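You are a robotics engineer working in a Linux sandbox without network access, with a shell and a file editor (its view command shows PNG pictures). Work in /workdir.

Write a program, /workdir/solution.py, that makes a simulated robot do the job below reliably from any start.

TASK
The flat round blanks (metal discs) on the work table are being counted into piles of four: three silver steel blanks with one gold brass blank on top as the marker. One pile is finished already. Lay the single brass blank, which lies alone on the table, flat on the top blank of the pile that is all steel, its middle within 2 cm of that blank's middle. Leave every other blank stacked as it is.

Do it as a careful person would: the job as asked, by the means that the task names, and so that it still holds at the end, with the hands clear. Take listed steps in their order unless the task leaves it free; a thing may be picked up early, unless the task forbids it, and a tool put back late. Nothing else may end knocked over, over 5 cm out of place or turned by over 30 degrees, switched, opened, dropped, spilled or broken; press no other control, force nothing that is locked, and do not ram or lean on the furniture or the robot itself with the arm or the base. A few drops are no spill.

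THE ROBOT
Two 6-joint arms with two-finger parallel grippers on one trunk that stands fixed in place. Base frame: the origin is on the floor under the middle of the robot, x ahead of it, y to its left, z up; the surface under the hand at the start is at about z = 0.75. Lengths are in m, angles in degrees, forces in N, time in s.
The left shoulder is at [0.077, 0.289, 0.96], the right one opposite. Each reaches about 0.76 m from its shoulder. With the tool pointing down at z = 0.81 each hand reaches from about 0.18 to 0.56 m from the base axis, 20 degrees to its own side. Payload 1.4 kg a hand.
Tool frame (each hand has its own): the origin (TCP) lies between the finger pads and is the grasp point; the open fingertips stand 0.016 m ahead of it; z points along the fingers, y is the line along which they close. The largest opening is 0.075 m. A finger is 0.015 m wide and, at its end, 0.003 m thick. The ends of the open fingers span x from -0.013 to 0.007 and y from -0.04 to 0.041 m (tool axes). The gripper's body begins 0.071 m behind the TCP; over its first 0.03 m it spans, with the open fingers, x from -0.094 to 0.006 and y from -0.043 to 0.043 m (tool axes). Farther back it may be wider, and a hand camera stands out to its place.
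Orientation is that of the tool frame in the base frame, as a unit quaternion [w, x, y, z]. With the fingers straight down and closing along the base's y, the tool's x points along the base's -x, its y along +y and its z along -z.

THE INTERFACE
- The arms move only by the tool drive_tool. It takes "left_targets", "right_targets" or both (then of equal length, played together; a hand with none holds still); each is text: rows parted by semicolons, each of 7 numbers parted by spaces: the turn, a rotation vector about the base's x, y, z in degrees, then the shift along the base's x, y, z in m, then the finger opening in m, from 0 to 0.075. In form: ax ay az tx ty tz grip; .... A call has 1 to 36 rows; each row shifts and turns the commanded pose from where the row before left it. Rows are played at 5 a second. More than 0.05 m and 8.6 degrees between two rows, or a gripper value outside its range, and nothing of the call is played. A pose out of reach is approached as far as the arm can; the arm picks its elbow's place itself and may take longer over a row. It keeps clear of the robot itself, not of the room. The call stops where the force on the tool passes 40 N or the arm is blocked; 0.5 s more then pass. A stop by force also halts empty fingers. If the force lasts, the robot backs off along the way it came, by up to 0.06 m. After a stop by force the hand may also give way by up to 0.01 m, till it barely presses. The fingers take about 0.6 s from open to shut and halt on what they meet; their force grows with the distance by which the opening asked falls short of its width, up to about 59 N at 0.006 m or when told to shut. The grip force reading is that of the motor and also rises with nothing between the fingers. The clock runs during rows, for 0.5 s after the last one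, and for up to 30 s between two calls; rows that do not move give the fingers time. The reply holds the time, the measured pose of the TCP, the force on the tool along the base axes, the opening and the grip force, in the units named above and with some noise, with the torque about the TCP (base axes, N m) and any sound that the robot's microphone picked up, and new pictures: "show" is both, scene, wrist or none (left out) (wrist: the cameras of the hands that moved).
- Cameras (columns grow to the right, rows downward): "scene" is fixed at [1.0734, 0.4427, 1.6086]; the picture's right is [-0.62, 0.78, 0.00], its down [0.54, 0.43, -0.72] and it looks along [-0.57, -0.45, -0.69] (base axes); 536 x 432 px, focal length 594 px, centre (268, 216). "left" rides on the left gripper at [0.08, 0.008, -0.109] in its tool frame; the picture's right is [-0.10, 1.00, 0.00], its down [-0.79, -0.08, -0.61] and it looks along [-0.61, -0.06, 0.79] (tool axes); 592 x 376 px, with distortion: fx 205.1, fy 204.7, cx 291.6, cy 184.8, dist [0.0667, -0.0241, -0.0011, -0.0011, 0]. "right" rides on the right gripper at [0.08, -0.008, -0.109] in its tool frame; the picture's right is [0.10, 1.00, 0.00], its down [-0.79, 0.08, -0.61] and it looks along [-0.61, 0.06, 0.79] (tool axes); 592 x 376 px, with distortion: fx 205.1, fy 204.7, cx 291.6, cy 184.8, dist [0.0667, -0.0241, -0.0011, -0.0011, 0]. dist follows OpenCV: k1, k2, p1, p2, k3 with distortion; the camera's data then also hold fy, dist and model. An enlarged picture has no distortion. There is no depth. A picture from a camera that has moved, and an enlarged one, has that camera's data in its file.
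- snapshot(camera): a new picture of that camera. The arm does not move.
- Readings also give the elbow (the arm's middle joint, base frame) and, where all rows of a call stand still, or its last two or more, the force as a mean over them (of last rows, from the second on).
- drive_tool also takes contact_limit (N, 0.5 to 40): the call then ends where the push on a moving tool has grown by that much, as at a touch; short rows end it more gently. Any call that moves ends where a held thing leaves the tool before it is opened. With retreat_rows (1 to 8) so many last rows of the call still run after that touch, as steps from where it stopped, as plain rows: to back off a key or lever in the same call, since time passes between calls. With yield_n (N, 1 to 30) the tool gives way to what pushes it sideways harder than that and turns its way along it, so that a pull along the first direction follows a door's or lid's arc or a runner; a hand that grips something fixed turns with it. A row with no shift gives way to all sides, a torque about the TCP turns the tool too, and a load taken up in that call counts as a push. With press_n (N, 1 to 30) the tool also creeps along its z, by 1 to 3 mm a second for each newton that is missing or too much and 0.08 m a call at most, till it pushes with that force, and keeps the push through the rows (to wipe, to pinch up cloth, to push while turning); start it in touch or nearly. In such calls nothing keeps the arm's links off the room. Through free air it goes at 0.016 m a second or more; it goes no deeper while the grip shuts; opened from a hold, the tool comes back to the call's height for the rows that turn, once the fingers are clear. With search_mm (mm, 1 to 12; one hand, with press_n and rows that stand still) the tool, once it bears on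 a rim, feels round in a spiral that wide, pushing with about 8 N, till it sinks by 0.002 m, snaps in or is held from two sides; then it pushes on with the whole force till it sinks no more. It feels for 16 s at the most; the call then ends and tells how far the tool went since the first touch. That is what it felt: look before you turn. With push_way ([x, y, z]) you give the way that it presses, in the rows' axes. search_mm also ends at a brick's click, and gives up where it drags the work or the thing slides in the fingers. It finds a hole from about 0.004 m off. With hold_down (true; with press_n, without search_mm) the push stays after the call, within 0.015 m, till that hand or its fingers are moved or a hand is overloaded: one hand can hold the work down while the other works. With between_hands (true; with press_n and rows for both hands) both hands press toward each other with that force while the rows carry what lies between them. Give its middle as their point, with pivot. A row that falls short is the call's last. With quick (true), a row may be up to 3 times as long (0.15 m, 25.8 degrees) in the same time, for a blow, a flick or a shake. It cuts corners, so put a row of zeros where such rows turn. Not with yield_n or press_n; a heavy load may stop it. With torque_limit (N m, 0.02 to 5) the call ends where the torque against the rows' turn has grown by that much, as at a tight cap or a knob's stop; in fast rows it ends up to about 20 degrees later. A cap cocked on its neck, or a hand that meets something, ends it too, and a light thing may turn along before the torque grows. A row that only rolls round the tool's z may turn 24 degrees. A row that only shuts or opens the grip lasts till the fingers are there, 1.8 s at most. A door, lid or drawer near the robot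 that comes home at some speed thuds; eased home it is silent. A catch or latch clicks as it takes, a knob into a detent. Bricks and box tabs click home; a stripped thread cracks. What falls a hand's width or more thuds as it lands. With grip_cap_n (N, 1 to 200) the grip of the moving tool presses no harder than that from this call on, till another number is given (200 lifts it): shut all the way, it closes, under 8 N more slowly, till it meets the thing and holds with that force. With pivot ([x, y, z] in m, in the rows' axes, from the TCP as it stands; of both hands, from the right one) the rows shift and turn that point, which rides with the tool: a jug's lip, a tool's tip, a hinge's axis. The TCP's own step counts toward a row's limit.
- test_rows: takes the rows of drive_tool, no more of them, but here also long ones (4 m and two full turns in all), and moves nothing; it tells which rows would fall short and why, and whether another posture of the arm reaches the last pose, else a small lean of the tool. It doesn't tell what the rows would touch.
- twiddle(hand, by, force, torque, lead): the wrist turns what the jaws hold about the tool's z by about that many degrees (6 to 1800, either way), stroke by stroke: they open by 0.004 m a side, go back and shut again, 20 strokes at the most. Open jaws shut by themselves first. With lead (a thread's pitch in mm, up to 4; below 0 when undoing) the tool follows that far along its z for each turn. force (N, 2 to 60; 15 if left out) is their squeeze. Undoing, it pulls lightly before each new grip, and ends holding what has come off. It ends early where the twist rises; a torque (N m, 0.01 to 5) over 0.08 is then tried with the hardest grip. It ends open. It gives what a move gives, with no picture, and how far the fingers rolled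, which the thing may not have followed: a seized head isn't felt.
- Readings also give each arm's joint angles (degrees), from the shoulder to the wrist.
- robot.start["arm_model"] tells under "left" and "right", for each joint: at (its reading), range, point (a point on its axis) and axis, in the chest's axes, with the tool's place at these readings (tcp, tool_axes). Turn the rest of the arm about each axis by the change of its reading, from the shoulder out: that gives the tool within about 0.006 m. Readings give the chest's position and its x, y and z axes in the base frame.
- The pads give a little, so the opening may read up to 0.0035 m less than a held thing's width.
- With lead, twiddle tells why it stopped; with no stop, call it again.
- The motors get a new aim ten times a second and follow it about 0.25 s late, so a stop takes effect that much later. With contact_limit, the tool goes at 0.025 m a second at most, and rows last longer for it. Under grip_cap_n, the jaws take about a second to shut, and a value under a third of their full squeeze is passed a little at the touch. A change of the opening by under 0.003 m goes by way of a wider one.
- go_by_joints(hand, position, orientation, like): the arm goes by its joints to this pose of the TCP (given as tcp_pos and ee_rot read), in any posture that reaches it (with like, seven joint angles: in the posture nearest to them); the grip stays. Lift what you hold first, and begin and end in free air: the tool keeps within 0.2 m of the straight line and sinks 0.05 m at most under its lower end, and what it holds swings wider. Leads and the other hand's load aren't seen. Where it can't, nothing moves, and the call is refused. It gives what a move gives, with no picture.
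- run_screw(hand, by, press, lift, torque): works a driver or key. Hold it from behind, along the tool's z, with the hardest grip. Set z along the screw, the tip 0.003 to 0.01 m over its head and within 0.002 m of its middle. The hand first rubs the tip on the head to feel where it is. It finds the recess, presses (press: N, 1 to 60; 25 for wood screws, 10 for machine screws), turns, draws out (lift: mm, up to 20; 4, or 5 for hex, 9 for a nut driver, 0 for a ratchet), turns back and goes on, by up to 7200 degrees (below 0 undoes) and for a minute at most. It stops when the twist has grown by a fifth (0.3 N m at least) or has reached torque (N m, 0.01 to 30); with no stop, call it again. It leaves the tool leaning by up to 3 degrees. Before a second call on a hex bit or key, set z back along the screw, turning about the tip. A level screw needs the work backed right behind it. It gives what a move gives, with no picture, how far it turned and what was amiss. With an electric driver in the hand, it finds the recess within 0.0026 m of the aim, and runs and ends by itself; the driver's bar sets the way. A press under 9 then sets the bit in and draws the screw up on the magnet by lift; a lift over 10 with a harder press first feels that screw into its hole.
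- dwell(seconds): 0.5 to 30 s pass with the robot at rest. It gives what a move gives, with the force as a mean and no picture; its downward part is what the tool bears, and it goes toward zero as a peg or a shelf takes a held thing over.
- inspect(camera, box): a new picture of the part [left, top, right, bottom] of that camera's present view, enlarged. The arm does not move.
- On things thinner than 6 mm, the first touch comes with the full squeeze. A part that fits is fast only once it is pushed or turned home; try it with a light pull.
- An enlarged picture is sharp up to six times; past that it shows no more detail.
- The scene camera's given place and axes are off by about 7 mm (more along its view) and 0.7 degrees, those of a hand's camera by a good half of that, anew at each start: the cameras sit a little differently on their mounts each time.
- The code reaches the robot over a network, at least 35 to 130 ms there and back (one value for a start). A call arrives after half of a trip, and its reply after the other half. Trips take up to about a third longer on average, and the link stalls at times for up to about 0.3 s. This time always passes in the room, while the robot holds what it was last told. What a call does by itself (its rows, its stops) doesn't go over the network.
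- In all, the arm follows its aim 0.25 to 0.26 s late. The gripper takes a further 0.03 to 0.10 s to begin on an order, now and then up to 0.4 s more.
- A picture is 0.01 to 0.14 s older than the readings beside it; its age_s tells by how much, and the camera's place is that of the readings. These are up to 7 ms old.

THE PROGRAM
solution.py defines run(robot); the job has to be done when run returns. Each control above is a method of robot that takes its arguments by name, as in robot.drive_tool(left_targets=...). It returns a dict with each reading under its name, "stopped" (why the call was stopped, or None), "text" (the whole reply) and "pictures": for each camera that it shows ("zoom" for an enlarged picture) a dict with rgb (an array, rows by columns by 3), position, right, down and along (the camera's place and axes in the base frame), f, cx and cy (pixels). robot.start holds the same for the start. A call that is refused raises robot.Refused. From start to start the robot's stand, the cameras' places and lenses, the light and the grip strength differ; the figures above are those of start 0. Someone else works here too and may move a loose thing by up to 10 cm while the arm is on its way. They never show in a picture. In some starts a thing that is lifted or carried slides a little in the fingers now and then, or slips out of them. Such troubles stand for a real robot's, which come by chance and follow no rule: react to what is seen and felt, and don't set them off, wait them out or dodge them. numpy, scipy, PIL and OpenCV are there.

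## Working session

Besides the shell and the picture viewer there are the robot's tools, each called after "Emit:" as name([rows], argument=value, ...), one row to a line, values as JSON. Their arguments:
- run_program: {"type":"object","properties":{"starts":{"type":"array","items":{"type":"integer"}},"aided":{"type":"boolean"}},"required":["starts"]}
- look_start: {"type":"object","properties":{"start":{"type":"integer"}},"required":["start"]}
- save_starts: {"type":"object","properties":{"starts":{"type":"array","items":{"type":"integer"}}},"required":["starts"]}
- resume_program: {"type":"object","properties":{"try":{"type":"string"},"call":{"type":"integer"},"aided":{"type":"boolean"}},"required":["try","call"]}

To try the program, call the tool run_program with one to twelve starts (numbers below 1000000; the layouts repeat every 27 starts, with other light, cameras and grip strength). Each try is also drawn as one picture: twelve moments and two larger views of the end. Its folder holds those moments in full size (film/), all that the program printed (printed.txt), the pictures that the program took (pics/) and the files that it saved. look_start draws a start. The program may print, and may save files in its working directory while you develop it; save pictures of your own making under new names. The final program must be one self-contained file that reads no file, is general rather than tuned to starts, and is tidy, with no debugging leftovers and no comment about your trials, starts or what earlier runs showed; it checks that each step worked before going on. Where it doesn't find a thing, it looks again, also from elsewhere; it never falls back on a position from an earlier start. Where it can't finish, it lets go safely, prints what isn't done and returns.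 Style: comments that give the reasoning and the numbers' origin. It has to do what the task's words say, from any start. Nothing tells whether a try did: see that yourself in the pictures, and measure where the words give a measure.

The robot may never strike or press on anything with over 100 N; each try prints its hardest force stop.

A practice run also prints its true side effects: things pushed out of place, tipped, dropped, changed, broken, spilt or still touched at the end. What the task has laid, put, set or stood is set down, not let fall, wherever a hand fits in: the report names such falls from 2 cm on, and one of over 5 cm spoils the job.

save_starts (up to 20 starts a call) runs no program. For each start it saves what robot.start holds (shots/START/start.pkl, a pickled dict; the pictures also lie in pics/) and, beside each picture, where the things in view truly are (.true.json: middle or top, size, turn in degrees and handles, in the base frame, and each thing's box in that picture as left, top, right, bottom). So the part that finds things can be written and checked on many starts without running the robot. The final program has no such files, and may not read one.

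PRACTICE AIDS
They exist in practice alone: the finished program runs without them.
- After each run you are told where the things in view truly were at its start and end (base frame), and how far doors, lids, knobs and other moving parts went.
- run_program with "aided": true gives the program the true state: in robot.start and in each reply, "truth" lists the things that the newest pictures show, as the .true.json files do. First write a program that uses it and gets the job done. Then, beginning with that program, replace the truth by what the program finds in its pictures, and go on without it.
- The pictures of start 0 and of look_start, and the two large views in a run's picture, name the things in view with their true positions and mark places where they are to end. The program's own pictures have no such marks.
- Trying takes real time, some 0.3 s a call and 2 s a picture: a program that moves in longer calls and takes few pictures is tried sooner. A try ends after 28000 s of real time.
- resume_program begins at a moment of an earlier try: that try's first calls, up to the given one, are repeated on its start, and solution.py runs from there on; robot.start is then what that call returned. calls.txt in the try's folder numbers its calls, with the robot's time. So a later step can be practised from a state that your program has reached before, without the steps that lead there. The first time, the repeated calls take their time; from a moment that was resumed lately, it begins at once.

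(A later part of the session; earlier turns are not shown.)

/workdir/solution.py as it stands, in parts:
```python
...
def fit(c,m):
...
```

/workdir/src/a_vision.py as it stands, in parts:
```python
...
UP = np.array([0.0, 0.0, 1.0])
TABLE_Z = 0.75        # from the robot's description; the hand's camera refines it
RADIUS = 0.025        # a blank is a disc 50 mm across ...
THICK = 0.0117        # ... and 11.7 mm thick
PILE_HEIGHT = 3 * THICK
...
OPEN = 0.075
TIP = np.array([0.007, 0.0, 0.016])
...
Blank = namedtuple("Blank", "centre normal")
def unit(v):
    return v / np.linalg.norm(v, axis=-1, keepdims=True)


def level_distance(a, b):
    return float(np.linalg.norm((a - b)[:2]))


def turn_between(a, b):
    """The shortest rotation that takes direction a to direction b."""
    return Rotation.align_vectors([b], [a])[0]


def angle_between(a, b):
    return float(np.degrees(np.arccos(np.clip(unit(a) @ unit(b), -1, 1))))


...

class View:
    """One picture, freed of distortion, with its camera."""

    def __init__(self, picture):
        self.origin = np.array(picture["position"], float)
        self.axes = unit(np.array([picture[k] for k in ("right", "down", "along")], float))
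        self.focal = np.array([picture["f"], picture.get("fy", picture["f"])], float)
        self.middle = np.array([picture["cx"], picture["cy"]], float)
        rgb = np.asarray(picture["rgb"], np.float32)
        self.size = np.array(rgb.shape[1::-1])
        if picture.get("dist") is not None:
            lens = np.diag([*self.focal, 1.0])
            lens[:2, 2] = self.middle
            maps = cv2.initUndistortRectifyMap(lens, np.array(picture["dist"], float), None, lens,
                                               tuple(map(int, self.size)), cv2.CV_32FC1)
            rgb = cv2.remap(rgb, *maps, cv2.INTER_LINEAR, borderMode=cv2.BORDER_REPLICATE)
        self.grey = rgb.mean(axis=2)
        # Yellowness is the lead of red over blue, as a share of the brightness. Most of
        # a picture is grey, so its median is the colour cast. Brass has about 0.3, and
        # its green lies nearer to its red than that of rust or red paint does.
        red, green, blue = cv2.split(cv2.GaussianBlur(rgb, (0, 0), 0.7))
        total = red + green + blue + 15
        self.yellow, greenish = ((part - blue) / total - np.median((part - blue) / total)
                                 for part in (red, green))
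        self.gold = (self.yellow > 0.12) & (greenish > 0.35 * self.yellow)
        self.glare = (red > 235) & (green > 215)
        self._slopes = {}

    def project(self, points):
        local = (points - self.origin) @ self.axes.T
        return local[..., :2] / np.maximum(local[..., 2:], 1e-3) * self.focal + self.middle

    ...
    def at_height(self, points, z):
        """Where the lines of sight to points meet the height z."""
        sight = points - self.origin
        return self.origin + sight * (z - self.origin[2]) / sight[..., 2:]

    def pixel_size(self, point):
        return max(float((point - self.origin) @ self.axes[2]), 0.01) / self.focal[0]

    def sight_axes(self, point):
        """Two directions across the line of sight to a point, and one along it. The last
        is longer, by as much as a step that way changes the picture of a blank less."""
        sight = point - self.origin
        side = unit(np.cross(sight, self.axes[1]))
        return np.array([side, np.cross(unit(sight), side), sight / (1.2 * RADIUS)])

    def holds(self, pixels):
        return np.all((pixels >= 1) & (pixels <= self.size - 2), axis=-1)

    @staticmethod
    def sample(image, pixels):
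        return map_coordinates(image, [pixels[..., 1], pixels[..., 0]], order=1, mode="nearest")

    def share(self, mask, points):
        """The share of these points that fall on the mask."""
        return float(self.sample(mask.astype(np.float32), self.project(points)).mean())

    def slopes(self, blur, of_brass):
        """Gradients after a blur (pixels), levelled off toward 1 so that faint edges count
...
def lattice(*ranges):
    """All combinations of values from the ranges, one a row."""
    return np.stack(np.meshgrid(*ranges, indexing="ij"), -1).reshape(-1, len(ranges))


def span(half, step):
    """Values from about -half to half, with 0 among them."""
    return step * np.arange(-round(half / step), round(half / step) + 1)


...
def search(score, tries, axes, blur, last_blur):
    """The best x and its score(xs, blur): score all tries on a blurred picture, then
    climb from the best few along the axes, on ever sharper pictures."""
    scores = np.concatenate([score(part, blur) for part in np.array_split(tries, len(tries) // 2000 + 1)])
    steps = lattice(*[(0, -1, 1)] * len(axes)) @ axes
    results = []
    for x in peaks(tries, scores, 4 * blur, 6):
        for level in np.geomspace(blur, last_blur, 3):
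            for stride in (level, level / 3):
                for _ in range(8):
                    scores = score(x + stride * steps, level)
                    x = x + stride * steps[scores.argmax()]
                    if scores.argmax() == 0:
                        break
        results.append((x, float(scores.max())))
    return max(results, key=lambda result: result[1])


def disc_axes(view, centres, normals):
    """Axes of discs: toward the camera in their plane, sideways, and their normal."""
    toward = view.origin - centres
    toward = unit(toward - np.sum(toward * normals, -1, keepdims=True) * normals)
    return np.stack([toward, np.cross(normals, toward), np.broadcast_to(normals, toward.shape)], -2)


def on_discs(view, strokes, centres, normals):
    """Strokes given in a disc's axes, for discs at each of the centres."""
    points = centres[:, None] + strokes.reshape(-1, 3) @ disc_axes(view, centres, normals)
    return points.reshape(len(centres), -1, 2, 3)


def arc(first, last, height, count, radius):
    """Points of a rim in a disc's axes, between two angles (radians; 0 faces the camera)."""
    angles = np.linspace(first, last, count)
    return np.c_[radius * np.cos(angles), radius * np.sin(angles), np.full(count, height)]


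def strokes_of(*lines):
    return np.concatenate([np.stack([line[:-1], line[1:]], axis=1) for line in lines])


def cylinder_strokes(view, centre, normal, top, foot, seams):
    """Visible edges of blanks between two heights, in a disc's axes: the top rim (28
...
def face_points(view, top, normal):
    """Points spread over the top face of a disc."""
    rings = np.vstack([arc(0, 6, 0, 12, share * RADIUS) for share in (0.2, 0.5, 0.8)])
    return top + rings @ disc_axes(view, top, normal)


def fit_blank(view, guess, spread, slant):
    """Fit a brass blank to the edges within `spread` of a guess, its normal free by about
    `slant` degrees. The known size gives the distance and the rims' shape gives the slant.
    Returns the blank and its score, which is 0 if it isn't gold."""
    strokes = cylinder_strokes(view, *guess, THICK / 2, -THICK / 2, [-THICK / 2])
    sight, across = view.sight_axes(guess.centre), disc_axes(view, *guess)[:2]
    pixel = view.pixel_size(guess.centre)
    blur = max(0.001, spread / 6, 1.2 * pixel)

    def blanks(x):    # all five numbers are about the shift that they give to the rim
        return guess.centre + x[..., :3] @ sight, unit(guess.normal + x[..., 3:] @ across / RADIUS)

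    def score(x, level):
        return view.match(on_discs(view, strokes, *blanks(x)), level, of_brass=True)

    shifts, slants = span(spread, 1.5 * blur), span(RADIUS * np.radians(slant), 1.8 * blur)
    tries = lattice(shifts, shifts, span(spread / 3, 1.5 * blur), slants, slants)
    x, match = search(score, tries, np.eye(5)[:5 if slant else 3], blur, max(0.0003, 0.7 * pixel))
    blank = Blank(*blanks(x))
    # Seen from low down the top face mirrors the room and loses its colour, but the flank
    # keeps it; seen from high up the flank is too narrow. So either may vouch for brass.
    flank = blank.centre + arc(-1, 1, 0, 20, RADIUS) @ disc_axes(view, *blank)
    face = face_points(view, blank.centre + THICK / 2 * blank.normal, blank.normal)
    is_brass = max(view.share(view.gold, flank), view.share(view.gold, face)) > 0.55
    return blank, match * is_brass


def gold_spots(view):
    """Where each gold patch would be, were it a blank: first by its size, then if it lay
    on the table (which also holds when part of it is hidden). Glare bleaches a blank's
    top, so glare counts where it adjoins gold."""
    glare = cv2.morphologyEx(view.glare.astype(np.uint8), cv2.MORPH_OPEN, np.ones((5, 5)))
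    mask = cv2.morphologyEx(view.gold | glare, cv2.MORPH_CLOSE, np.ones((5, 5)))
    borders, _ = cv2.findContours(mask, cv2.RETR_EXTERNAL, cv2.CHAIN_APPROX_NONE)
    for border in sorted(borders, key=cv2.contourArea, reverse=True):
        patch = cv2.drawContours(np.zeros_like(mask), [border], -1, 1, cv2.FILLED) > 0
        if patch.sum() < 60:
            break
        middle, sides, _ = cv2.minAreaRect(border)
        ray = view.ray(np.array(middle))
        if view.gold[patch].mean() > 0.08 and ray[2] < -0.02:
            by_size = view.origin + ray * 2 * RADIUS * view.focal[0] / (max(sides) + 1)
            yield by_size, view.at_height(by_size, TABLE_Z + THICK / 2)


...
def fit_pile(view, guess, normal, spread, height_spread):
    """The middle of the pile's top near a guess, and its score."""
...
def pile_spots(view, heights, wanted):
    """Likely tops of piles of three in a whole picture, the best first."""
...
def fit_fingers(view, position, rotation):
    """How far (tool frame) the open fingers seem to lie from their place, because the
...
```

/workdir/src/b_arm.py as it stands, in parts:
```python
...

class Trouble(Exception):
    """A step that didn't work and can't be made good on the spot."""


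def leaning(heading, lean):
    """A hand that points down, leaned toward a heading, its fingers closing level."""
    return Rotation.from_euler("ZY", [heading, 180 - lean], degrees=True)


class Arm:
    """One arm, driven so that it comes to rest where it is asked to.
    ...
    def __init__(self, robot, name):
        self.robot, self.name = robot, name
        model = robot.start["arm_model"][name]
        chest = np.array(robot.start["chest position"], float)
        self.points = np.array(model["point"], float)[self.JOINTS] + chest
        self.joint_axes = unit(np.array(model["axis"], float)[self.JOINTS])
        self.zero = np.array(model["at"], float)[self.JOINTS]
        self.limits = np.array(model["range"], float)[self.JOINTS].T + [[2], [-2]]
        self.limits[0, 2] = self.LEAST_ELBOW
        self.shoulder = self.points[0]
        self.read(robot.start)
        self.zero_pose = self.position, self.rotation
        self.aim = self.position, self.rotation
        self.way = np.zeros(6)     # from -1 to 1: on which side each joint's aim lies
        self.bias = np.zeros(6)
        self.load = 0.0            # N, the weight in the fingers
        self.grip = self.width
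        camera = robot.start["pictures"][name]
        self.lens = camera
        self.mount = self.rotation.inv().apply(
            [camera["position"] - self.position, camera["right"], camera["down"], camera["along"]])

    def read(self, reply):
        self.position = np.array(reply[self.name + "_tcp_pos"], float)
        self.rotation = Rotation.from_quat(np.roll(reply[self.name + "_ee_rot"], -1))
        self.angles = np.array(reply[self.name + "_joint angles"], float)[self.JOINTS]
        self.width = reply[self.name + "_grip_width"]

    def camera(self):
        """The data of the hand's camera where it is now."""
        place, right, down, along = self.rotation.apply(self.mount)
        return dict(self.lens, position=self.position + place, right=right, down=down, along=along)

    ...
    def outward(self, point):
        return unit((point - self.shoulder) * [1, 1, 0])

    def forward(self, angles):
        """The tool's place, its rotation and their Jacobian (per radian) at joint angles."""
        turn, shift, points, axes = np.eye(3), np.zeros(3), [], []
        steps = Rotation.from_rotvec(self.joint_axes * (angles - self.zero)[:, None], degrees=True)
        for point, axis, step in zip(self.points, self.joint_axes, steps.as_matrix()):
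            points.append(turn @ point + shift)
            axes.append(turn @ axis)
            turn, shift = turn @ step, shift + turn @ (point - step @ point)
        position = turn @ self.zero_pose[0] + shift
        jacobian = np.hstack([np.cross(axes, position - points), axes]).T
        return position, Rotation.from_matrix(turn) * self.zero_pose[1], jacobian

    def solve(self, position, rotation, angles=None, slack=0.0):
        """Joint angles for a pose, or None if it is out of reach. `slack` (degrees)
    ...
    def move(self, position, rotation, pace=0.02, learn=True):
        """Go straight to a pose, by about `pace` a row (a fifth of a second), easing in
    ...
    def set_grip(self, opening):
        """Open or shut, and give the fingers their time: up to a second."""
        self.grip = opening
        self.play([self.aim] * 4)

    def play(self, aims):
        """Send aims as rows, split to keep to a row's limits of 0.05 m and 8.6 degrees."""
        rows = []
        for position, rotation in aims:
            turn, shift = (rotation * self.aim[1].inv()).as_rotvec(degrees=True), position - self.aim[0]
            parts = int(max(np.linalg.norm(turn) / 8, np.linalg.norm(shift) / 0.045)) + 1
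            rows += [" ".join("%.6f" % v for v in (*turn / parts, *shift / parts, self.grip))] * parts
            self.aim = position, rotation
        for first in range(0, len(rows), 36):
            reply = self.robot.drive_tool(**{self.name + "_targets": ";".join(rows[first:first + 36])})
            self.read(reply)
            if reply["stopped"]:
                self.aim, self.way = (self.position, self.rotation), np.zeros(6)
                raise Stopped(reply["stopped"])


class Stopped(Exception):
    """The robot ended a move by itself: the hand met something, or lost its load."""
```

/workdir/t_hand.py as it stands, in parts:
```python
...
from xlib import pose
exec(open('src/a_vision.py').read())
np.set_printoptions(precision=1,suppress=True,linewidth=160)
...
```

```bash
cd /workdir; python3 - <<'E'
s=open('src/a_vision.py').read()
# camera geometry apart from the picture
s=s.replace('''class View:
    """One picture, freed of distortion, with its camera."""

    def __init__(self, picture):
        self.origin = np.array(picture["position"], float)
        self.axes = unit(np.array([picture[k] for k in ("right", "down", "along")], float))
        self.focal = np.array([picture["f"], picture.get("fy", picture["f"])], float)
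        self.middle = np.array([picture["cx"], picture["cy"]], float)
        rgb = np.asarray(picture["rgb"], np.float32)
        self.size = np.array(rgb.shape[1::-1])
        if picture.get("dist") is not None:
''','''@@CAMERA@@

class View(Camera):
    """One picture, freed of distortion."""

    def __init__(self, picture):
        super().__init__(picture)
        rgb = np.asarray(picture["rgb"], np.float32)
        if self.distortion.any():
''').replace('np.array(picture["dist"], float), None, lens,','self.distortion, None, lens,')
a=s.index("    def project(self");b=s.index("    @staticmethod\n    def sample")
geo=s[a:b];s=s[:a]+s[b:]
s=s.replace('@@CAMERA@@','''class Camera:
    """A camera's place and lens."""

    def __init__(self, picture):
        self.origin = np.array(picture["position"], float)
        self.axes = unit(np.array([picture[k] for k in ("right", "down", "along")], float))
        self.focal = np.array([picture["f"], picture.get("fy", picture["f"])], float)
        self.middle = np.array([picture["cx"], picture["cy"]], float)
        self.size = np.array(np.shape(picture["rgb"])[1::-1])
        self.distortion = np.array(picture.get("dist", np.zeros(5)), float)

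'''+geo+'''    def box_around(self, point, half_height):
        """The part of the camera's own picture to enlarge, to see `half_height` (m) above
        and below a point; None if the point is out of view."""
        flat = (self.project(point) - self.middle) / self.focal
        square = flat @ flat
        if square > 3:    # beyond the picture's corners the lens model doesn't hold
            return None
        pixel = self.middle + self.focal * flat * np.polyval([*self.distortion[1::-1], 1], square)
        if not self.holds(pixel):
            return None
        # Things look larger toward the edge of a wide picture; six times is the sharpest.
        share = np.clip(2 * half_height * np.sqrt(1 + square) / self.pixel_size(point) / self.size[1], 1 / 6, 1)
        corner = np.clip(pixel - share * self.size / 2, 0, (1 - share) * self.size)
        return [int(v) for v in (*corner, *(corner + share * self.size))]
''')
a=s.index("def fit_blank(");b=s.index("def gold_spots(")
s=s[:a]+'''def fit_blank(view, guess, spread, slant):
    """Fit a brass blank to the edges within `spread` of a guess, its normal free by about
    `slant` degrees. The known size gives the distance and the rims' shape gives the slant.
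    Returns the blank and its score, which is 0 if it isn't gold."""
    strokes = cylinder_strokes(view, *guess, THICK / 2, -THICK / 2, [-THICK / 2])
    flank = strokes_of(*(arc(-1.1, 1.1, z, 4, RADIUS) for z in (-THICK / 3, THICK / 3)))
    sight, across = view.sight_axes(guess.centre), disc_axes(view, *guess)[:2]
    pixel = view.pixel_size(guess.centre)
    blur = max(0.001, spread / 8, 1.2 * pixel)
    gold = cv2.GaussianBlur(view.gold.astype(np.float32), (0, 0), 1)

    def blanks(x):    # all five numbers are about the shift that they give to the rim
        return guess.centre + x[..., :3] @ sight, unit(guess.normal + x[..., 3:] @ across / RADIUS)

    def gold_flank(x):
        return view.sample(gold, view.project(on_discs(view, flank, *blanks(x)))).mean(axis=(1, 2))

    def score(x, level):    # the rims look alike; asking for a gold flank tells them apart
        return (view.match(on_discs(view, strokes, *blanks(x)), level, of_brass=True)
                - 0.4 * np.maximum(0.8 - gold_flank(x), 0))

    shifts, slants = span(spread, 1.5 * blur), span(RADIUS * np.radians(slant), 1.5 * blur)
    tries = lattice(shifts, shifts, span(spread / 3, 1.5 * blur), slants, slants)
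    x, match = search(score, tries, np.eye(5)[:5 if slant else 3], blur, max(0.0003, 0.7 * pixel))
    blank = Blank(*blanks(x))
    # Seen from low down the top face mirrors the room and loses its colour, but the flank
    # keeps it; seen from high up the flank is too narrow. So either may vouch for brass.
    face = face_points(view, blank.centre + THICK / 2 * blank.normal, blank.normal)
    return blank, match * (max(gold_flank(x[None])[0], view.share(view.gold, face)) > 0.55)


'''+s[b:]
open('src/a_vision.py','w').write(s)

s=open('src/b_arm.py').read()
s=s.replace('''

class Stopped(Exception):
    """The robot ended a move by itself: the hand met something, or lost its load."""
''','').replace('''class Trouble(Exception):
    """A step that didn't work and can't be made good on the spot."""''','''class Trouble(Exception):
    """A step didn't work: the hand is to be freed and the job begun again from a new look."""''').replace('raise Stopped(reply["stopped"])','raise Trouble("the %s arm was stopped: %s" % (self.name, reply["stopped"]))')
s=s.replace('''        """The data of the hand's camera where it is now."""''','''        """The hand's camera where it is now."""''').replace("return dict(self.lens, position=self.position + place, right=right, down=down, along=along)","return Camera(dict(self.lens, position=self.position + place, right=right, down=down, along=along))")
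s=s.replace('''        self.grip = self.width
''','''        self.grip = OPEN
        self.finger_shift = None   # where its camera sees the fingers, see fit_fingers
        self.skew = UP             # the true vertical as it reads with the arm straight ahead
''').replace('''    def forward(self''','''    def up_at(self, point):
        """The true vertical, as the readings give it with the hand near a point. Their
        error of some degrees lies in the joints, so it swings round with the arm."""
        return Rotation.from_euler("z", self.heading(point), degrees=True).apply(self.skew)

    def learn_up(self, blank):
        """A blank that lies flat shows the true vertical."""
        self.skew = Rotation.from_euler("z", -self.heading(blank.centre), degrees=True).apply(blank.normal)

    def level_hand(self, point, lean, swing=0):
        """The rotation for work at a point: leaned away from the shoulder, swung aside
        from that by `swing`, the fingers closing truly level."""
        return turn_between(UP, self.up_at(point)) * leaning(self.heading(point) + swing, lean)

    def tip(self):
        """The middle between the fingers' lowest corners, as the camera sees it (tool frame)."""
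        return TIP if self.finger_shift is None else TIP + self.finger_shift

    def tip_place(self):
        return self.position + self.rotation.apply(self.tip())

    def reaches(self, tip, rotation):
        return self.solve(tip - rotation.apply(self.tip()), rotation) is not None

    def move_tip(self, tip, rotation, **how):
        self.move(tip - rotation.apply(self.tip()), rotation, **how)

    def holding(self):
        """Shut fingers stand a blank's width apart, less the pads' give, or a little less
        if it has slid off their middle."""
        return self.grip == 0 and 0.036 < self.width < 0.055

    def forward(self''')
open('src/b_arm.py','w').write(s)
E
cat > src/c_job.py <<'E'


# --------------------------------------------------------------------------- the job

# Least scores of a match in an enlarged picture. The things themselves get 0.3 to 0.7,
# clutter and half matches about 0.1 to 0.2.
BLANK_SCORE, PILE_SCORE, FINGER_SCORE = 0.28, 0.23, 0.25
WEIGHT = 1.9          # N: a blank's volume of brass, at 8.5 g a cubic centimetre
# The hand's camera hangs under a leaning hand: at 46 degrees it is still 2 cm above the
# fingertips. Under 30 the lean gains nothing that is needed.
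LEANS = range(30, 47)
HOVER = 0.02          # fingertips over a blank's foot while they line up: 8 mm over its top
LIFT = 0.022          # the first lift; the camera then passes over the pile
CARRY_GAP = 0.009     # over the pile's top; no higher, so that a blank can't fall far
SAFE_Z = TABLE_Z + 4 * THICK + 0.025    # empty fingertips pass over a finished pile
GOOD_ENOUGH = 0.013   # of the 2 cm allowed, the rest being kept for the error in seeing
ATTEMPTS = 6

Plan = namedtuple("Plan", "arm lean swing direct")


def clearance(blank, heading, pile):
    """The room that is left between the pile and a hand that takes a blank. Seen from
    above, up to the pile's height: the open fingers, which thicken toward the hand, and
    the camera 0.145 m behind them with its line of sight."""
    ahead, aside = Rotation.from_euler("z", -heading, degrees=True).apply(pile - blank)[:2]
    finger = np.linspace([0.009, 0.042], [-0.035, 0.06], 10)
    camera = np.linspace([-0.03, 0], [-0.145, 0], 12)
    offset = [ahead, abs(aside)]
    return min(np.hypot(*(finger - offset).T).min(), np.hypot(*(camera - offset).T).min() - 0.02) - RADIUS


class Job:
    def __init__(self, robot):
        self.robot = robot
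        self.arms = {name: Arm(robot, name) for name in ("left", "right")}
        self.arm = None          # the arm at work
        self.pile = None         # the middle of the steel pile's top
        self.taken_from = None   # the middle of the foot of the blank where it was picked up
        self.held = None         # the blank in the fingers, in the tool frame

    # ---- pictures

    def picture(self, camera):
        return View(self.robot.snapshot(camera=camera)["pictures"][camera])

    def close_up(self, camera, point, half_height):
        lens = Camera(self.robot.start["pictures"]["scene"]) if camera == "scene" else self.arms[camera].camera()
        box = lens.box_around(point, half_height)
        return box and View(self.robot.inspect(camera=camera, box=box)["pictures"]["zoom"])

    def up_for(self, camera, point):
        return UP if camera == "scene" else self.arms[camera].up_at(point)

    def in_reach(self, points):
        """Ahead of the trunk, and within an arm's 0.76 m less what pointing down costs."""
        spans = [np.linalg.norm((points - arm.shoulder)[..., :2], axis=-1) for arm in self.arms.values()]
        return (points[..., 0] > 0.2) & (np.minimum(*spans) < 0.72)

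    def viewpoints(self):
        """The cameras to search with, one after the other. When those at hand have shown
        nothing, each hand in turn looks over the table from above, which also takes it
        out of the scene camera's way."""
        yield from ["scene"] + ([self.arm.name] if self.arm else list(self.arms))
        for arm in self.arms.values():
            self.work_with(arm)
            inward = -np.sign(arm.shoulder[1])
            for heading in (20 * inward, 45 * inward):
                place = arm.shoulder + Rotation.from_euler("z", heading, degrees=True).apply([0.4, 0, 0])
                arm.move(np.r_[place[:2], TABLE_Z + 0.18], leaning(heading, 25))
                yield from (arm.name, "scene")

    def measure_blank(self, camera, near):
        """The brass blank at about this place, measured in an enlarged picture, or None."""
        view = self.close_up(camera, near, 0.045)
        if not view:
            return None
        for by_size, on_table in list(gold_spots(view))[:2]:
            if camera == "scene":    # its axes are true within a degree
                blank, score = fit_blank(view, Blank(on_table, UP), 0.012, 0)
            else:
                blank, score = fit_blank(view, Blank(by_size, self.up_for(camera, near)), 0.005, 7)
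            if score >= BLANK_SCORE and level_distance(blank.centre, near) < 0.08:
                return blank
        return None

    def blank_seen_by(self, camera):
        """The lone brass blank in a camera's whole picture, or None."""
        view = self.picture(camera)
        for by_size, on_table in gold_spots(view):
            # A patch has a blank's size if both put it equally far; part may be hidden.
            ratio = np.linalg.norm(by_size - view.origin) / np.linalg.norm(on_table - view.origin)
            near = on_table if camera == "scene" else by_size
            if not (0.6 < ratio < 1.5 and self.in_reach(near)):
                continue
            blank = self.measure_blank(camera, near)
            if blank is None:
                continue
            on_pile = view.at_height(blank.centre, TABLE_Z + PILE_HEIGHT + THICK / 2)
            raised = blank.centre[2] - TABLE_Z - THICK / 2 > PILE_HEIGHT / 2
            if self.pile is not None and raised and level_distance(on_pile, self.pile) < RADIUS + 0.005:
                return Blank(on_pile, UP) if camera == "scene" else blank
            if not (raised and self.tops_a_pile(camera, blank)):
                return Blank(view.at_height(blank.centre, TABLE_Z + THICK / 2), UP) if camera == "scene" else blank
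        return None

    def tops_a_pile(self, camera, blank):
        """Whether a brass blank is the marker of a finished pile."""
        foot = blank.centre - THICK / 2 * blank.normal
        view = self.close_up(camera, foot - THICK * UP, 0.05)
        return not view or fit_pile(view, foot, blank.normal, 0.008, 0.004)[1] > 0.7 * PILE_SCORE

    def find_blank(self):
        for camera in self.viewpoints():
            blank = self.blank_seen_by(camera)
            if blank:
                return blank.centre
        raise Trouble("the lone brass blank is not to be seen within reach")

    def measure_pile(self, camera, near, height_spread):
        """The top of the all-steel pile at about this place, or None."""
        view = self.close_up(camera, near - THICK * UP, 0.055)
        if not view:
            return None
        up = self.up_for(camera, near)
        top, score = fit_pile(view, near, up, 0.02, height_spread)
        # Gold on its top or on the flank of its top blank would make it another thing.
        flank = top + arc(-1, 1, -THICK / 2, 20, RADIUS) @ disc_axes(view, top, up)
        gold = max(view.share(view.gold, face_points(view, top, up)), view.share(view.gold, flank))
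        return top if score >= PILE_SCORE and gold < 0.3 else None

    def find_pile(self):
        top_z = TABLE_Z + PILE_HEIGHT
        for camera in self.viewpoints():
            view = self.picture(camera)
            # A hand's camera is tilted by some degrees, which misplaces the table's height.
            heights = top_z + (np.zeros(1) if camera == "scene" else span(0.02, 0.01))
            for spot in pile_spots(view, heights, self.in_reach):
                top = self.measure_pile(camera, spot, 0.02)
                if top is not None:
                    return view.at_height(top, top_z) if camera == "scene" else np.r_[top[:2], top_z]
        raise Trouble("the all-steel pile is not to be seen within reach")

    # ---- planning

    def plan(self, centre):
        """How to take the blank: with the least lean that reaches both it and the pile,
        swung aside if the pile is in the way. Only if neither hand can do that, with a
        hand that merely reaches the blank (not `direct`)."""
        foot, options = centre - THICK / 2 * UP, []
        for arm in self.arms.values():
            # 6 mm in hand for the errors of seeing the pile from afar
            beyond = self.pile + 0.006 * arm.outward(self.pile) + CARRY_GAP * UP
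            least = next((lean for lean in LEANS if arm.reaches(beyond, arm.level_hand(beyond, lean))), None)
            # Two degrees short is made up at the pile, and tilts the blank by under 2 mm.
            if least is None and arm.reaches(beyond, arm.level_hand(beyond, LEANS[-1] + 2)):
                least = LEANS[-1]
            for swing in sorted(range(-60, 61, 10), key=abs):
                if not self.is_on_pile(centre) and clearance(centre, arm.heading(centre) + swing, self.pile) < 0.008:
                    continue
                lean = next((lean for lean in LEANS if lean >= (least or 0)
                             and arm.reaches(foot + HOVER * UP, arm.level_hand(centre, lean, swing))), None)
                if lean is not None:
                    cost = lean + abs(swing) / 5 + 100 * (least is None) + 10 * (arm is not self.arm)
                    options.append((cost, Plan(arm, lean, swing, least is not None)))
                    break
        if not options:
            raise Trouble("neither hand can get at the brass blank")
        return min(options, key=lambda option: option[0])[1]

    def is_on_pile(self, centre):
        return level_distance(centre, self.pile) < RADIUS + 0.005 and centre[2] > self.pile[2] - THICK

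    # ---- moves

    def rise(self, arm):
        """Take the fingertips straight up to where they pass over everything."""
        lack = SAFE_Z - arm.tip_place()[2]
        if lack > 0.003:
            arm.shift(lack * UP, pace=0.01)

    def work_with(self, arm):
        """Give one arm the table: the other waits above it, in front of its own shoulder."""
        if arm is not self.arm:
            for other in self.arms.values():
                if other is not arm:
                    self.rise(other)
                    other.move(np.r_[other.shoulder[:2] + [0.21, 0], TABLE_Z + 0.25], leaning(0, 0), pace=0.03)
            self.arm = arm
        self.rise(arm)

    def look_again(self, centre):
        """The blank as the working hand's camera sees it now; it may have been moved."""
        blank = self.measure_blank(self.arm.name, centre) or self.blank_seen_by(self.arm.name)
        if blank is None:
            raise Trouble("the brass blank is no longer where it was")
        if angle_between(blank.normal, UP) < 9:    # no more than the readings' error: it lies flat
            self.arm.learn_up(blank)
        return blank

    def approach(self, centre, plan):
        """Bring the hand to where its camera sees blank, pile and fingertips, and measure all."""
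        arm = plan.arm
        self.work_with(arm)
        rotation = arm.level_hand(centre, plan.lean, plan.swing)
        behind = centre - 0.04 * unit(rotation.apply(UP) * [1, 1, 0])
        arm.move_tip(np.r_[behind[:2], SAFE_Z + 0.01], rotation)
        blank = self.look_again(centre)
        self.see_fingers()
        if not self.is_on_pile(blank.centre):
            # The blank is close, so the table's height is taken from it. The pile is
            # farther, so the camera's tilt, now known, is taken out of its height.
            if blank.centre[2] > TABLE_Z + THICK / 2 + PILE_HEIGHT / 2:
                raise Trouble("the brass blank in view does not lie on the table")
            self.pile[2] = blank.centre[2] - THICK / 2 + PILE_HEIGHT
            to_read = turn_between(UP, arm.up_at(blank.centre))
            top = self.measure_pile(arm.name, blank.centre + to_read.apply(self.pile - blank.centre), 0.008)
            if top is not None:
                self.pile[:2] = (blank.centre + to_read.inv().apply(top - blank.centre))[:2]
        return blank

    def see_fingers(self):
        """Find where the camera sees the fingertips, unless that is known. Against a dark
        ground they may not show; then their stated place serves, good to about 4 mm."""
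        arm = self.arm
        if arm.finger_shift is None:
            view = self.close_up(arm.name, arm.position, 0.042)
            shift, score = fit_fingers(view, arm.position, arm.rotation)
            if score >= FINGER_SCORE:
                arm.finger_shift = shift

    def line_up(self, blank, plan):
        """Bring the open fingers down beside the blank, looking again after each move.
        Returns the blank, or None if it has been moved so far that the plan is void."""
        arm = self.arm
        # Fingertips 1 mm over the table; on the pile 3 mm, so as not to catch the steel.
        grasp = 0.003 if self.is_on_pile(blank.centre) else 0.001
        height = HOVER
        for moves in range(12):
            up = arm.up_at(blank.centre)
            arm.move_tip(blank.centre + (height - THICK / 2) * up,
                         arm.level_hand(blank.centre, plan.lean, plan.swing), pace=0.008, learn=height == HOVER)
            before, blank = blank, self.look_again(blank.centre)
            if level_distance(before.centre, blank.centre) > 0.015:
                return blank, False
            self.see_fingers()
            up = arm.up_at(blank.centre)
            closing = arm.rotation.apply([0, 1, 0])
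            miss = arm.tip_place() - blank.centre - (height - THICK / 2) * up
            along, across, above = np.abs([np.cross(closing, up), closing, up] @ miss)
            # The pads are 15 mm wide and have 12 mm to spare on each side. A roll of 2
            # degrees puts one fingertip 2 mm higher than the other.
            ease = 1 + moves / 12
            good = along < 0.003 * ease and across < 0.004 * ease and abs(closing @ up) < 0.03 * ease
            if height == HOVER:
                height = grasp if good else HOVER
            elif good and above < 0.002 * ease:
                return blank, True
            elif along > 0.008 or across > 0.008:
                height = HOVER
        raise Trouble("the fingers did not come to rest beside the brass blank")

    def see_held(self, view):
        """Measure the blank in the fingers anew, as it may have slid. Returns it."""
        arm = self.arm
        if not arm.holding():
            raise Trouble("the brass blank has slipped from the fingers")
        guess = self.held_blank()
        blank, score = fit_blank(view, guess, 0.004, 4)
        if score < 1.5 * BLANK_SCORE:    # not clearly where it was: search wider
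            blank, score = max((blank, score), fit_blank(view, guess, 0.012, 15), key=lambda fit: fit[1])
        if score < BLANK_SCORE:
            raise Trouble("the brass blank is not seen in the fingers")
        self.remember_held(blank)
        return blank

    def remember_held(self, blank):
        to_tool = self.arm.rotation.inv()
        self.held = Blank(to_tool.apply(blank.centre - self.arm.position), to_tool.apply(blank.normal))

    def held_blank(self):
        arm = self.arm
        return Blank(arm.position + arm.rotation.apply(self.held.centre), arm.rotation.apply(self.held.normal))

    def grasp(self, blank):
        arm = self.arm
        self.taken_from = blank.centre - THICK / 2 * blank.normal
        self.remember_held(blank)
        self.held.centre[1] = arm.tip()[1]    # shutting draws it to the middle
        arm.set_grip(0.0)
        if not arm.holding():
            raise Trouble("the fingers did not shut on the brass blank")
        arm.load = WEIGHT
        arm.shift((CARRY_GAP if self.is_on_pile(blank.centre) else LIFT) * UP, pace=0.007)
        self.see_held(self.close_up(arm.name, self.held_blank().centre, 0.04))

    def pose_over(self, spot, gap, lean, swing=0):
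        """The hand's pose that holds the blank level over a spot, with `gap` under the
        lowest point of blank and fingers. If that is out of reach, it leans a bit more."""
        arm = self.arm
        up = arm.up_at(spot)
        hand = arm.level_hand(spot, lean, swing)
        level = turn_between(hand.apply(self.held.normal), up) * hand
        for more in range(25):
            rotation = Rotation.from_rotvec(-more * level.apply([0, 1, 0]), degrees=True) * level
            slant = np.radians(angle_between(rotation.apply(self.held.normal), up))
            lowest = max(THICK / 2 * np.cos(slant) + RADIUS * np.sin(slant),
                         rotation.apply(self.held.centre - arm.tip()) @ up)
            position = spot + (gap + lowest) * up - rotation.apply(self.held.centre)
            if arm.solve(position, rotation) is not None:
                return position, rotation
        raise Trouble("the %s hand can't hold the brass blank over its place" % arm.name)

    def carry(self, spot, lean):
        """Take the blank to just over a spot, low all the way: it climbs to the pile's
        height by the time that it is 0.095 m from it, which clears a finger by 25 mm."""
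        arm = self.arm
        position, rotation = self.pose_over(spot, max(self.pile[2] - spot[2], 0) + CARRY_GAP, lean)
        way = level_distance(position, arm.position)
        share = np.clip((level_distance(self.held_blank().centre, self.pile) - 0.095) / max(way, 1e-3), 0, 1)
        turn = Rotation.from_rotvec(share * (rotation * arm.rotation.inv()).as_rotvec())
        on_the_way = arm.position + share * (position - arm.position)
        arm.move(np.r_[on_the_way[:2], position[2]], turn * arm.rotation, pace=0.01)
        arm.move(position, rotation, pace=0.01)

    def see_pile_and_held(self):
        """Measure pile and held blank in one picture. Returns how far apart their middles are."""
        view = self.close_up(self.arm.name, self.pile - 0.005 * UP, 0.05)
        if not view:
            raise Trouble("the pile is out of the hand's view")
        blank = self.see_held(view)
        top, score = fit_pile(view, self.pile, self.arm.up_at(self.pile), 0.025, 0.007)
        if score < PILE_SCORE:
            self.pile_lost = True
            raise Trouble("the pile is not seen under the blank")
        self.pile = top
        return np.linalg.norm(np.cross(blank.centre - top, self.arm.up_at(top)))

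    def set_down(self, spot, lean, swing=0):
        """Lower the blank till the spot bears it, let go, and rise."""
        arm = self.arm
        arm.move(*self.pose_over(spot, 0.002, lean, swing), pace=0.004)
        arm.load = 0.0
        # The force reading is mostly friction, so the touch is told by the height: the
        # soft arm stays behind its aim. Steps of 3 mm press with a newton or two.
        for _ in range(5):
            height = arm.position[2]
            arm.shift(-0.003 * UP, pace=0.003, learn=False)
            if height - arm.position[2] < 0.0015:
                break
        self.let_go()

    def let_go(self):
        self.arm.load, self.held = 0.0, None
        self.arm.set_grip(OPEN)
        self.rise(self.arm)

    def lay_on_pile(self, lean):
        self.carry(self.pile, lean)
        for moves in range(6):
            if self.see_pile_and_held() < 0.003 + 0.001 * moves:
                return self.set_down(self.pile, lean)
            self.arm.move(*self.pose_over(self.pile, CARRY_GAP, lean), pace=0.006)
        raise Trouble("the brass blank did not come to rest over the pile")

    def is_done(self):
        """Draw the hand back and see whether the blank lies flat on the pile's middle."""
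        arm = self.arm
        up = arm.up_at(self.pile)
        for back in (0.03, 0.025):
            arm.shift(-back * arm.outward(self.pile) + 0.01 * UP, pace=0.01)
            view = self.close_up(arm.name, self.pile - 0.005 * UP, 0.055)
            if not view:
                break
            top, pile_score = fit_pile(view, self.pile, up, 0.012, 0.007)
            blank, score = fit_blank(view, Blank(top + THICK / 2 * up, up), 0.012, 4)
            if pile_score >= 0.8 * PILE_SCORE and score >= BLANK_SCORE:
                self.pile, offset = top, blank.centre - top
                return (np.linalg.norm(np.cross(offset, up)) < GOOD_ENOUGH
                        and abs(offset @ up - THICK / 2) < 0.005 and angle_between(blank.normal, up) < 8)
        return False

    def free_hand(self, plan):
        """Put a blank that is still in the fingers back where it came from; open and rise."""
        arm = self.arm
        if arm.holding() and self.held is not None:
            if level_distance(self.held_blank().centre, self.taken_from) > 0.02:
                self.carry(self.taken_from, plan.lean)
            self.set_down(self.taken_from, plan.lean, plan.swing)
        else:
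            self.let_go()

    def step_back(self):
        """Draw the working hand back and up: clear of the blanks, and seeing more of them."""
        arm = self.arm
        self.rise(arm)
        if level_distance(arm.position, arm.shoulder) > 0.42:
            back = arm.position - 0.08 * arm.outward(arm.position)
            arm.move(np.r_[back[:2], TABLE_Z + 0.13], arm.level_hand(back, LEANS[0]))

    def do(self):
        """Returns None when the job is done, else what went wrong last."""
        trouble, plan, centre, first = None, None, None, None
        self.pile_lost = True
        for _ in range(ATTEMPTS):
            try:
                if self.pile_lost:
                    self.pile, self.pile_lost = self.find_pile(), False
                centre = self.find_blank() if centre is None else centre
                first = centre if first is None else first
                plan = self.plan(centre)
                blank = self.approach(centre, plan)
                centre = blank.centre
                if self.is_on_pile(centre) and self.is_done():
                    return None
                plan = self.plan(centre)
                if plan.arm is not self.arm:
                    continue
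                if level_distance(centre, self.arm.tip_place()) > 0.06:
                    rotation = self.arm.level_hand(centre, plan.lean, plan.swing)
                    self.arm.move_tip(np.r_[centre[:2], SAFE_Z], rotation)
                blank, ready = self.line_up(blank, plan)
                centre = blank.centre
                if not ready:
                    trouble = "the brass blank was moved"
                    continue
                self.grasp(blank)
                centre = None
                if plan.direct:
                    self.lay_on_pile(plan.lean)
                    if self.is_done():
                        return None
                    raise Trouble("the brass blank is not seen lying on the pile's middle")
                # Hand it over by way of the table. Between two things on a table is table.
                spot = self.pile + 0.14 * unit((first - self.pile) * [1, 1, 0]) - PILE_HEIGHT * UP
                self.carry(spot, plan.lean)
                self.set_down(spot, plan.lean)
                self.step_back()
            except Trouble as error:
                trouble, centre = str(error), None
                print("Starting over:", trouble)
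                if self.arm:
                    self.free_hand(plan)
                    self.step_back()
        return trouble


def run(robot):
    job = Job(robot)
    trouble = job.do()
    if job.arm:
        job.step_back()
    print("Not done: " + trouble if trouble else "The brass blank lies on the steel pile.")
E
cat > src/z_debug.py <<'E'


# ---------------- development only
import pickle as _pk, functools as _ft, time as _tm
np.set_printoptions(precision=1, suppress=True, linewidth=200)
_notes, _log, _last = [], [], {}
def _note(*a): _notes.append(' '.join(str(x) for x in a))
def _mm(v): return str(np.round(np.asarray(v, float) * 1e3, 1)).replace('  ', ' ')
class _Robot:
    def __init__(s, r): s._r = r; s.start = r.start; s.Refused = r.Refused; _log.append(('start', {}, r.start))
    def __getattr__(s, n):
        def f(**kw):
            r = getattr(s._r, n)(**kw); _log.append((n, kw, r)); _last.update(r)
            if r.get('stopped'): _note('STOP', r['stopped'])
            if 'sound' in r['text'] or 'heard' in r['text']: _note('SOUND', [l for l in r['text'].split('\n') if 'sound' in l or 'heard' in l])
            return r
        return f
def _wrap(name, fmt):
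    g = globals()[name]
    def f(*a, **k):
        r = g(*a, **k); _note('   #%d' % (len(_log) - 1), name, fmt(r, *a)); return r
    globals()[name] = f
def _tb():
    t = [t['centre'] for t in _last.get('truth', []) if t['name'] == 'brass blank' and t['centre'][0] < .79]
    return 'true ' + _mm(t[0]) if t else ''
_wrap('fit_blank', lambda r, *a: '%s n %s s %.2f %s' % (_mm(r[0].centre), np.degrees(r[0].normal[:2]), r[1], _tb()))
_wrap('fit_pile', lambda r, *a: '%s s %.2f' % (_mm(r[0]), r[1]))
_wrap('fit_fingers', lambda r, *a: '%s s %.2f' % (_mm(r[0]), r[1]))
_mv = Arm.move
def _move(s, p, R, **k):
    d = p - s.position
    try: _mv(s, p, R, **k)
    finally: _note('  move', s.name[0], 't', _last.get('clock'), 'by', _mm(d), 'err', _mm(s.position - p), '%.1fdeg' % np.degrees((s.rotation * R.inv()).magnitude()), 'elbow', s.angles[2], 'w', s.width, 'bias', s.bias)
Arm.move = _move
for _n in 'plan approach line_up grasp carry set_down is_done free_hand find_blank find_pile see_pile_and_held'.split():
    def _mk(n, g):
        def f(s, *a, **k):
            if n not in ('plan', 'see_pile_and_held'): _note(n)
            try: r = g(s, *a, **k)
            except Trouble as e: _note('TROUBLE in', n, e); raise
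            if n == 'plan': _note('plan', r.arm.name, r[1:])
            if n == 'is_done': _note('done', r)
            if n == 'see_pile_and_held': _note('  apart', _mm(r))
            return r
        return f
    setattr(Job, _n, _mk(_n, getattr(Job, _n)))
_run = run
def run(robot):
    try: _run(_Robot(robot))
    finally:
        open('notes.txt', 'w').write('\n'.join(_notes) + '\n'); _pk.dump(_log, open('log.pkl', 'wb'))
E
cat > build.sh <<'E'
#!/bin/sh
cd /workdir; cat src/a_vision.py src/b_arm.py src/c_job.py > solution.py
[ "$1" = final ] || cat src/z_debug.py $1 >> solution.py
python3 -m py_compile solution.py && wc -l solution.py
E
chmod +x build.sh; ./build.sh; python3 t_hand.py runs/004_start0 runs/004_start13 runs/004_start14 | sed 's/  */ /g' | grep 'p_over\|p_done'
```

```text
1047 solution.py
 p_over [ 1.3 -1.5 6.4] 0.5 rel [ 5.4 -2.6 -3. ] slide [ 6. -2.5 -3.7] 5.0 0.21
 p_over [ 2.4 -2.7 6. ] 0.48 rel [-1.3 0.5 0.8] slide [ 0.1 -0. 0. ] 0.6 0.52
 p_done [ 1.3 -0.7 9.6] 0.44 rel [ 0.7 -0.4 -1.5] 1.2 0.54
 p_over [ 2.8 -4.3 3.4] 0.5 rel [-1. 1.8 0.9] slide [ 0.4 0.3 -0.1] 0.3 0.5
 p_over [ 3.6 -4.6 2.6] 0.36 rel [-2.3 0.9 1. ] slide [ 0.8 -0.1 -0.5] 0.1 0.52
 p_done [ 4.7 -2. 3.8] 0.4 rel [-2.6 1.5 1.1] 1.3 0.56
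 p_over [ 4.4 5.5 -5.6] 0.35 rel [ 3.6 -1.2 -0.2] slide [ 3.3 -1.2 1.7] 2.0 0.44
 p_over [ 5.5 4.5 -4.4] 0.44 rel [ 1.4 -0.2 0.3] slide [ 0.3 -0.2 0.1] 0.1 0.59
 p_done [ 4.9 4.1 -8.2] 0.29 rel [-1.3 0.6 1.2] 0.6 0.64
```

Emit:
run_program(starts=[0,10], aided=true)

```text
start 0: the program ran to its end; ended at 52 s after 31 calls; force stops 0; side effects: none; picture: runs/005_start0/film.png
truly, at the start (base frame, m): brass blank middle [0.516, -0.092, 0.756], turned -135.0 degrees; steel blank middle [0.651, 0.014, 0.779], turned -135.0 degrees; white measure button middle [0.414, -0.443, 0.776], slid to -0.0 (shut 0.0, open 0.004); gauge probe middle [0.506, -0.484, 0.975], slid to 0.0 (shut 0.0, open 0.11); green wheel button middle [0.332, -0.537, 0.814], slid to -0.0 (shut 0.0, open 0.004); third table drawer middle [0.21, -0.385, 0.63], slid to 0.0 (shut 0.0, open 0.34); steel blank middle [0.651, 0.014, 0.767], turned -135.0 degrees; steel blank middle [0.651, 0.014, 0.756], turned -135.0 degrees; second table drawer middle [0.561, -0.033, 0.63], slid to 0.0 (shut 0.0, open 0.34); yellow reset button middle [0.296, -0.657, 0.814], slid to -0.0 (shut 0.0, open 0.004)
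truly, at the end (base frame, m): brass blank middle [0.654, 0.016, 0.791], turned -120.0 degrees; steel blank middle [0.651, 0.014, 0.779], turned -135.0 degrees; steel blank middle [0.651, 0.014, 0.767], turned -135.0 degrees; steel blank middle [0.651, 0.014, 0.756], turned -135.0 degrees; second table drawer middle [0.561, -0.033, 0.63], slid to 0.0 (shut 0.0, open 0.34); gauge probe middle [0.506, -0.484, 0.975], slid to 0.0 (shut 0.0, open 0.11); white measure button middle [0.414, -0.443, 0.776], slid to -0.0 (shut 0.0, open 0.004); green wheel button middle [0.332, -0.537, 0.814], slid to -0.0 (shut 0.0, open 0.004); brass blank middle [0.863, 0.057, 0.791], turned -135.0 degrees; steel blank middle [0.863, 0.057, 0.779], turned -135.0 degrees; steel blank middle [0.863, 0.057, 0.767], turned -135.0 degrees; steel blank middle [0.863, 0.057, 0.756], turned -135.0 degrees; red stop button middle [0.293, -0.576, 0.814], slid to -0.0 (shut 0.0, open 0.004); aluminium bearing housing middle [0.806, -0.127, 0.775], turned -117.0 degrees; blue cycle button middle [0.255, -0.615, 0.814], slid to -0.0 (shut 0.0, open 0.004); third table drawer middle [0.21, -0.385, 0.63], slid to 0.0 (shut 0.0, open 0.34)
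truly, parts that move: white measure button slides from 0 (shut) to 4 (open) mm: -0 at the start, -0 to -0 on the way, -0 at the end; gauge probe slides from 0 (shut) to 110 (open) mm: 0 at the start, 0 to 0 on the way, 0 at the end; green wheel button slides from 0 (shut) to 4 (open) mm: -0 at the start, -0 to -0 on the way, -0 at the end; third table drawer slides from 0 (shut) to 340 (open) mm: 0 at the start, 0 to 0 on the way, 0 at the end; second table drawer slides from 0 (shut) to 340 (open) mm: 0 at the start, 0 to 0 on the way, 0 at the end; yellow reset button slides from 0 (shut) to 4 (open) mm: -0 at the start, -0 to -0 on the way, -0 at the end; first table drawer slides from 0 (shut) to 340 (open) mm: 0 at the start, 0 to 0 on the way, 0 at the end; red stop button slides from 0 (shut) to 4 (open) mm: -0 at the start, -0 to -0 on the way, -0 at the end
The brass blank lies on the steel pile.

start 10: the program ran to its end; ended at 46 s after 27 calls; force stops 0; side effects: none; picture: runs/005_start10/film.png
truly, at the start (base frame, m): brass blank middle [0.516, -0.021, 0.756], turned -135.0 degrees; steel blank middle [0.651, 0.085, 0.779], turned -135.0 degrees; white measure button middle [0.414, -0.372, 0.776], slid to -0.0 (shut 0.0, open 0.004); steel blank middle [0.651, 0.085, 0.767], turned -135.0 degrees; gauge probe middle [0.506, -0.414, 0.975], slid to 0.0 (shut 0.0, open 0.11); steel blank middle [0.651, 0.085, 0.756], turned -135.0 degrees; green wheel button middle [0.332, -0.467, 0.814], slid to -0.0 (shut 0.0, open 0.004); third table drawer middle [0.21, -0.314, 0.63], slid to 0.0 (shut 0.0, open 0.34); second table drawer middle [0.561, 0.038, 0.63], slid to 0.0 (shut 0.0, open 0.34)
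truly, at the end (base frame, m): brass blank middle [0.651, 0.086, 0.791], turned -120.0 degrees; steel blank middle [0.651, 0.085, 0.779], turned -135.0 degrees; steel blank middle [0.651, 0.085, 0.767], turned -135.0 degrees; steel blank middle [0.651, 0.085, 0.756], turned -135.0 degrees; green wheel button middle [0.332, -0.467, 0.814], slid to -0.0 (shut 0.0, open 0.004); gauge probe middle [0.506, -0.414, 0.975], slid to 0.0 (shut 0.0, open 0.11); second table drawer middle [0.561, 0.038, 0.63], slid to 0.0 (shut 0.0, open 0.34); white measure button middle [0.414, -0.372, 0.776], slid to -0.0 (shut 0.0, open 0.004); red stop button middle [0.294, -0.506, 0.814], slid to -0.0 (shut 0.0, open 0.004); blue cycle button middle [0.255, -0.544, 0.814], slid to -0.0 (shut 0.0, open 0.004); brass blank middle [0.863, 0.127, 0.791], turned -135.0 degrees; steel blank middle [0.863, 0.127, 0.779], turned -135.0 degrees; aluminium bearing housing middle [0.806, -0.056, 0.775], turned -117.0 degrees; steel blank middle [0.863, 0.127, 0.767], turned -135.0 degrees; yellow reset button middle [0.296, -0.586, 0.814], slid to -0.0 (shut 0.0, open 0.004); steel blank middle [0.863, 0.127, 0.756], turned -135.0 degrees
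truly, parts that move: white measure button slides from 0 (shut) to 4 (open) mm: -0 at the start, -0 to -0 on the way, -0 at the end; gauge probe slides from 0 (shut) to 110 (open) mm: 0 at the start, 0 to 0 on the way, 0 at the end; green wheel button slides from 0 (shut) to 4 (open) mm: -0 at the start, -0 to -0 on the way, -0 at the end; third table drawer slides from 0 (shut) to 340 (open) mm: 0 at the start, 0 to 0 on the way, 0 at the end; second table drawer slides from 0 (shut) to 340 (open) mm: 0 at the start, 0 to 0 on the way, 0 at the end; red stop button slides from 0 (shut) to 4 (open) mm: -0 at the start, -0 to -0 on the way, -0 at the end; blue cycle button slides from 0 (shut) to 4 (open) mm: -0 at the start, -0 to -0 on the way, -0 at the end; yellow reset button slides from 0 (shut) to 4 (open) mm: -0 at the start, -0 to -0 on the way, -0 at the end
The brass blank lies on the steel pile.
```

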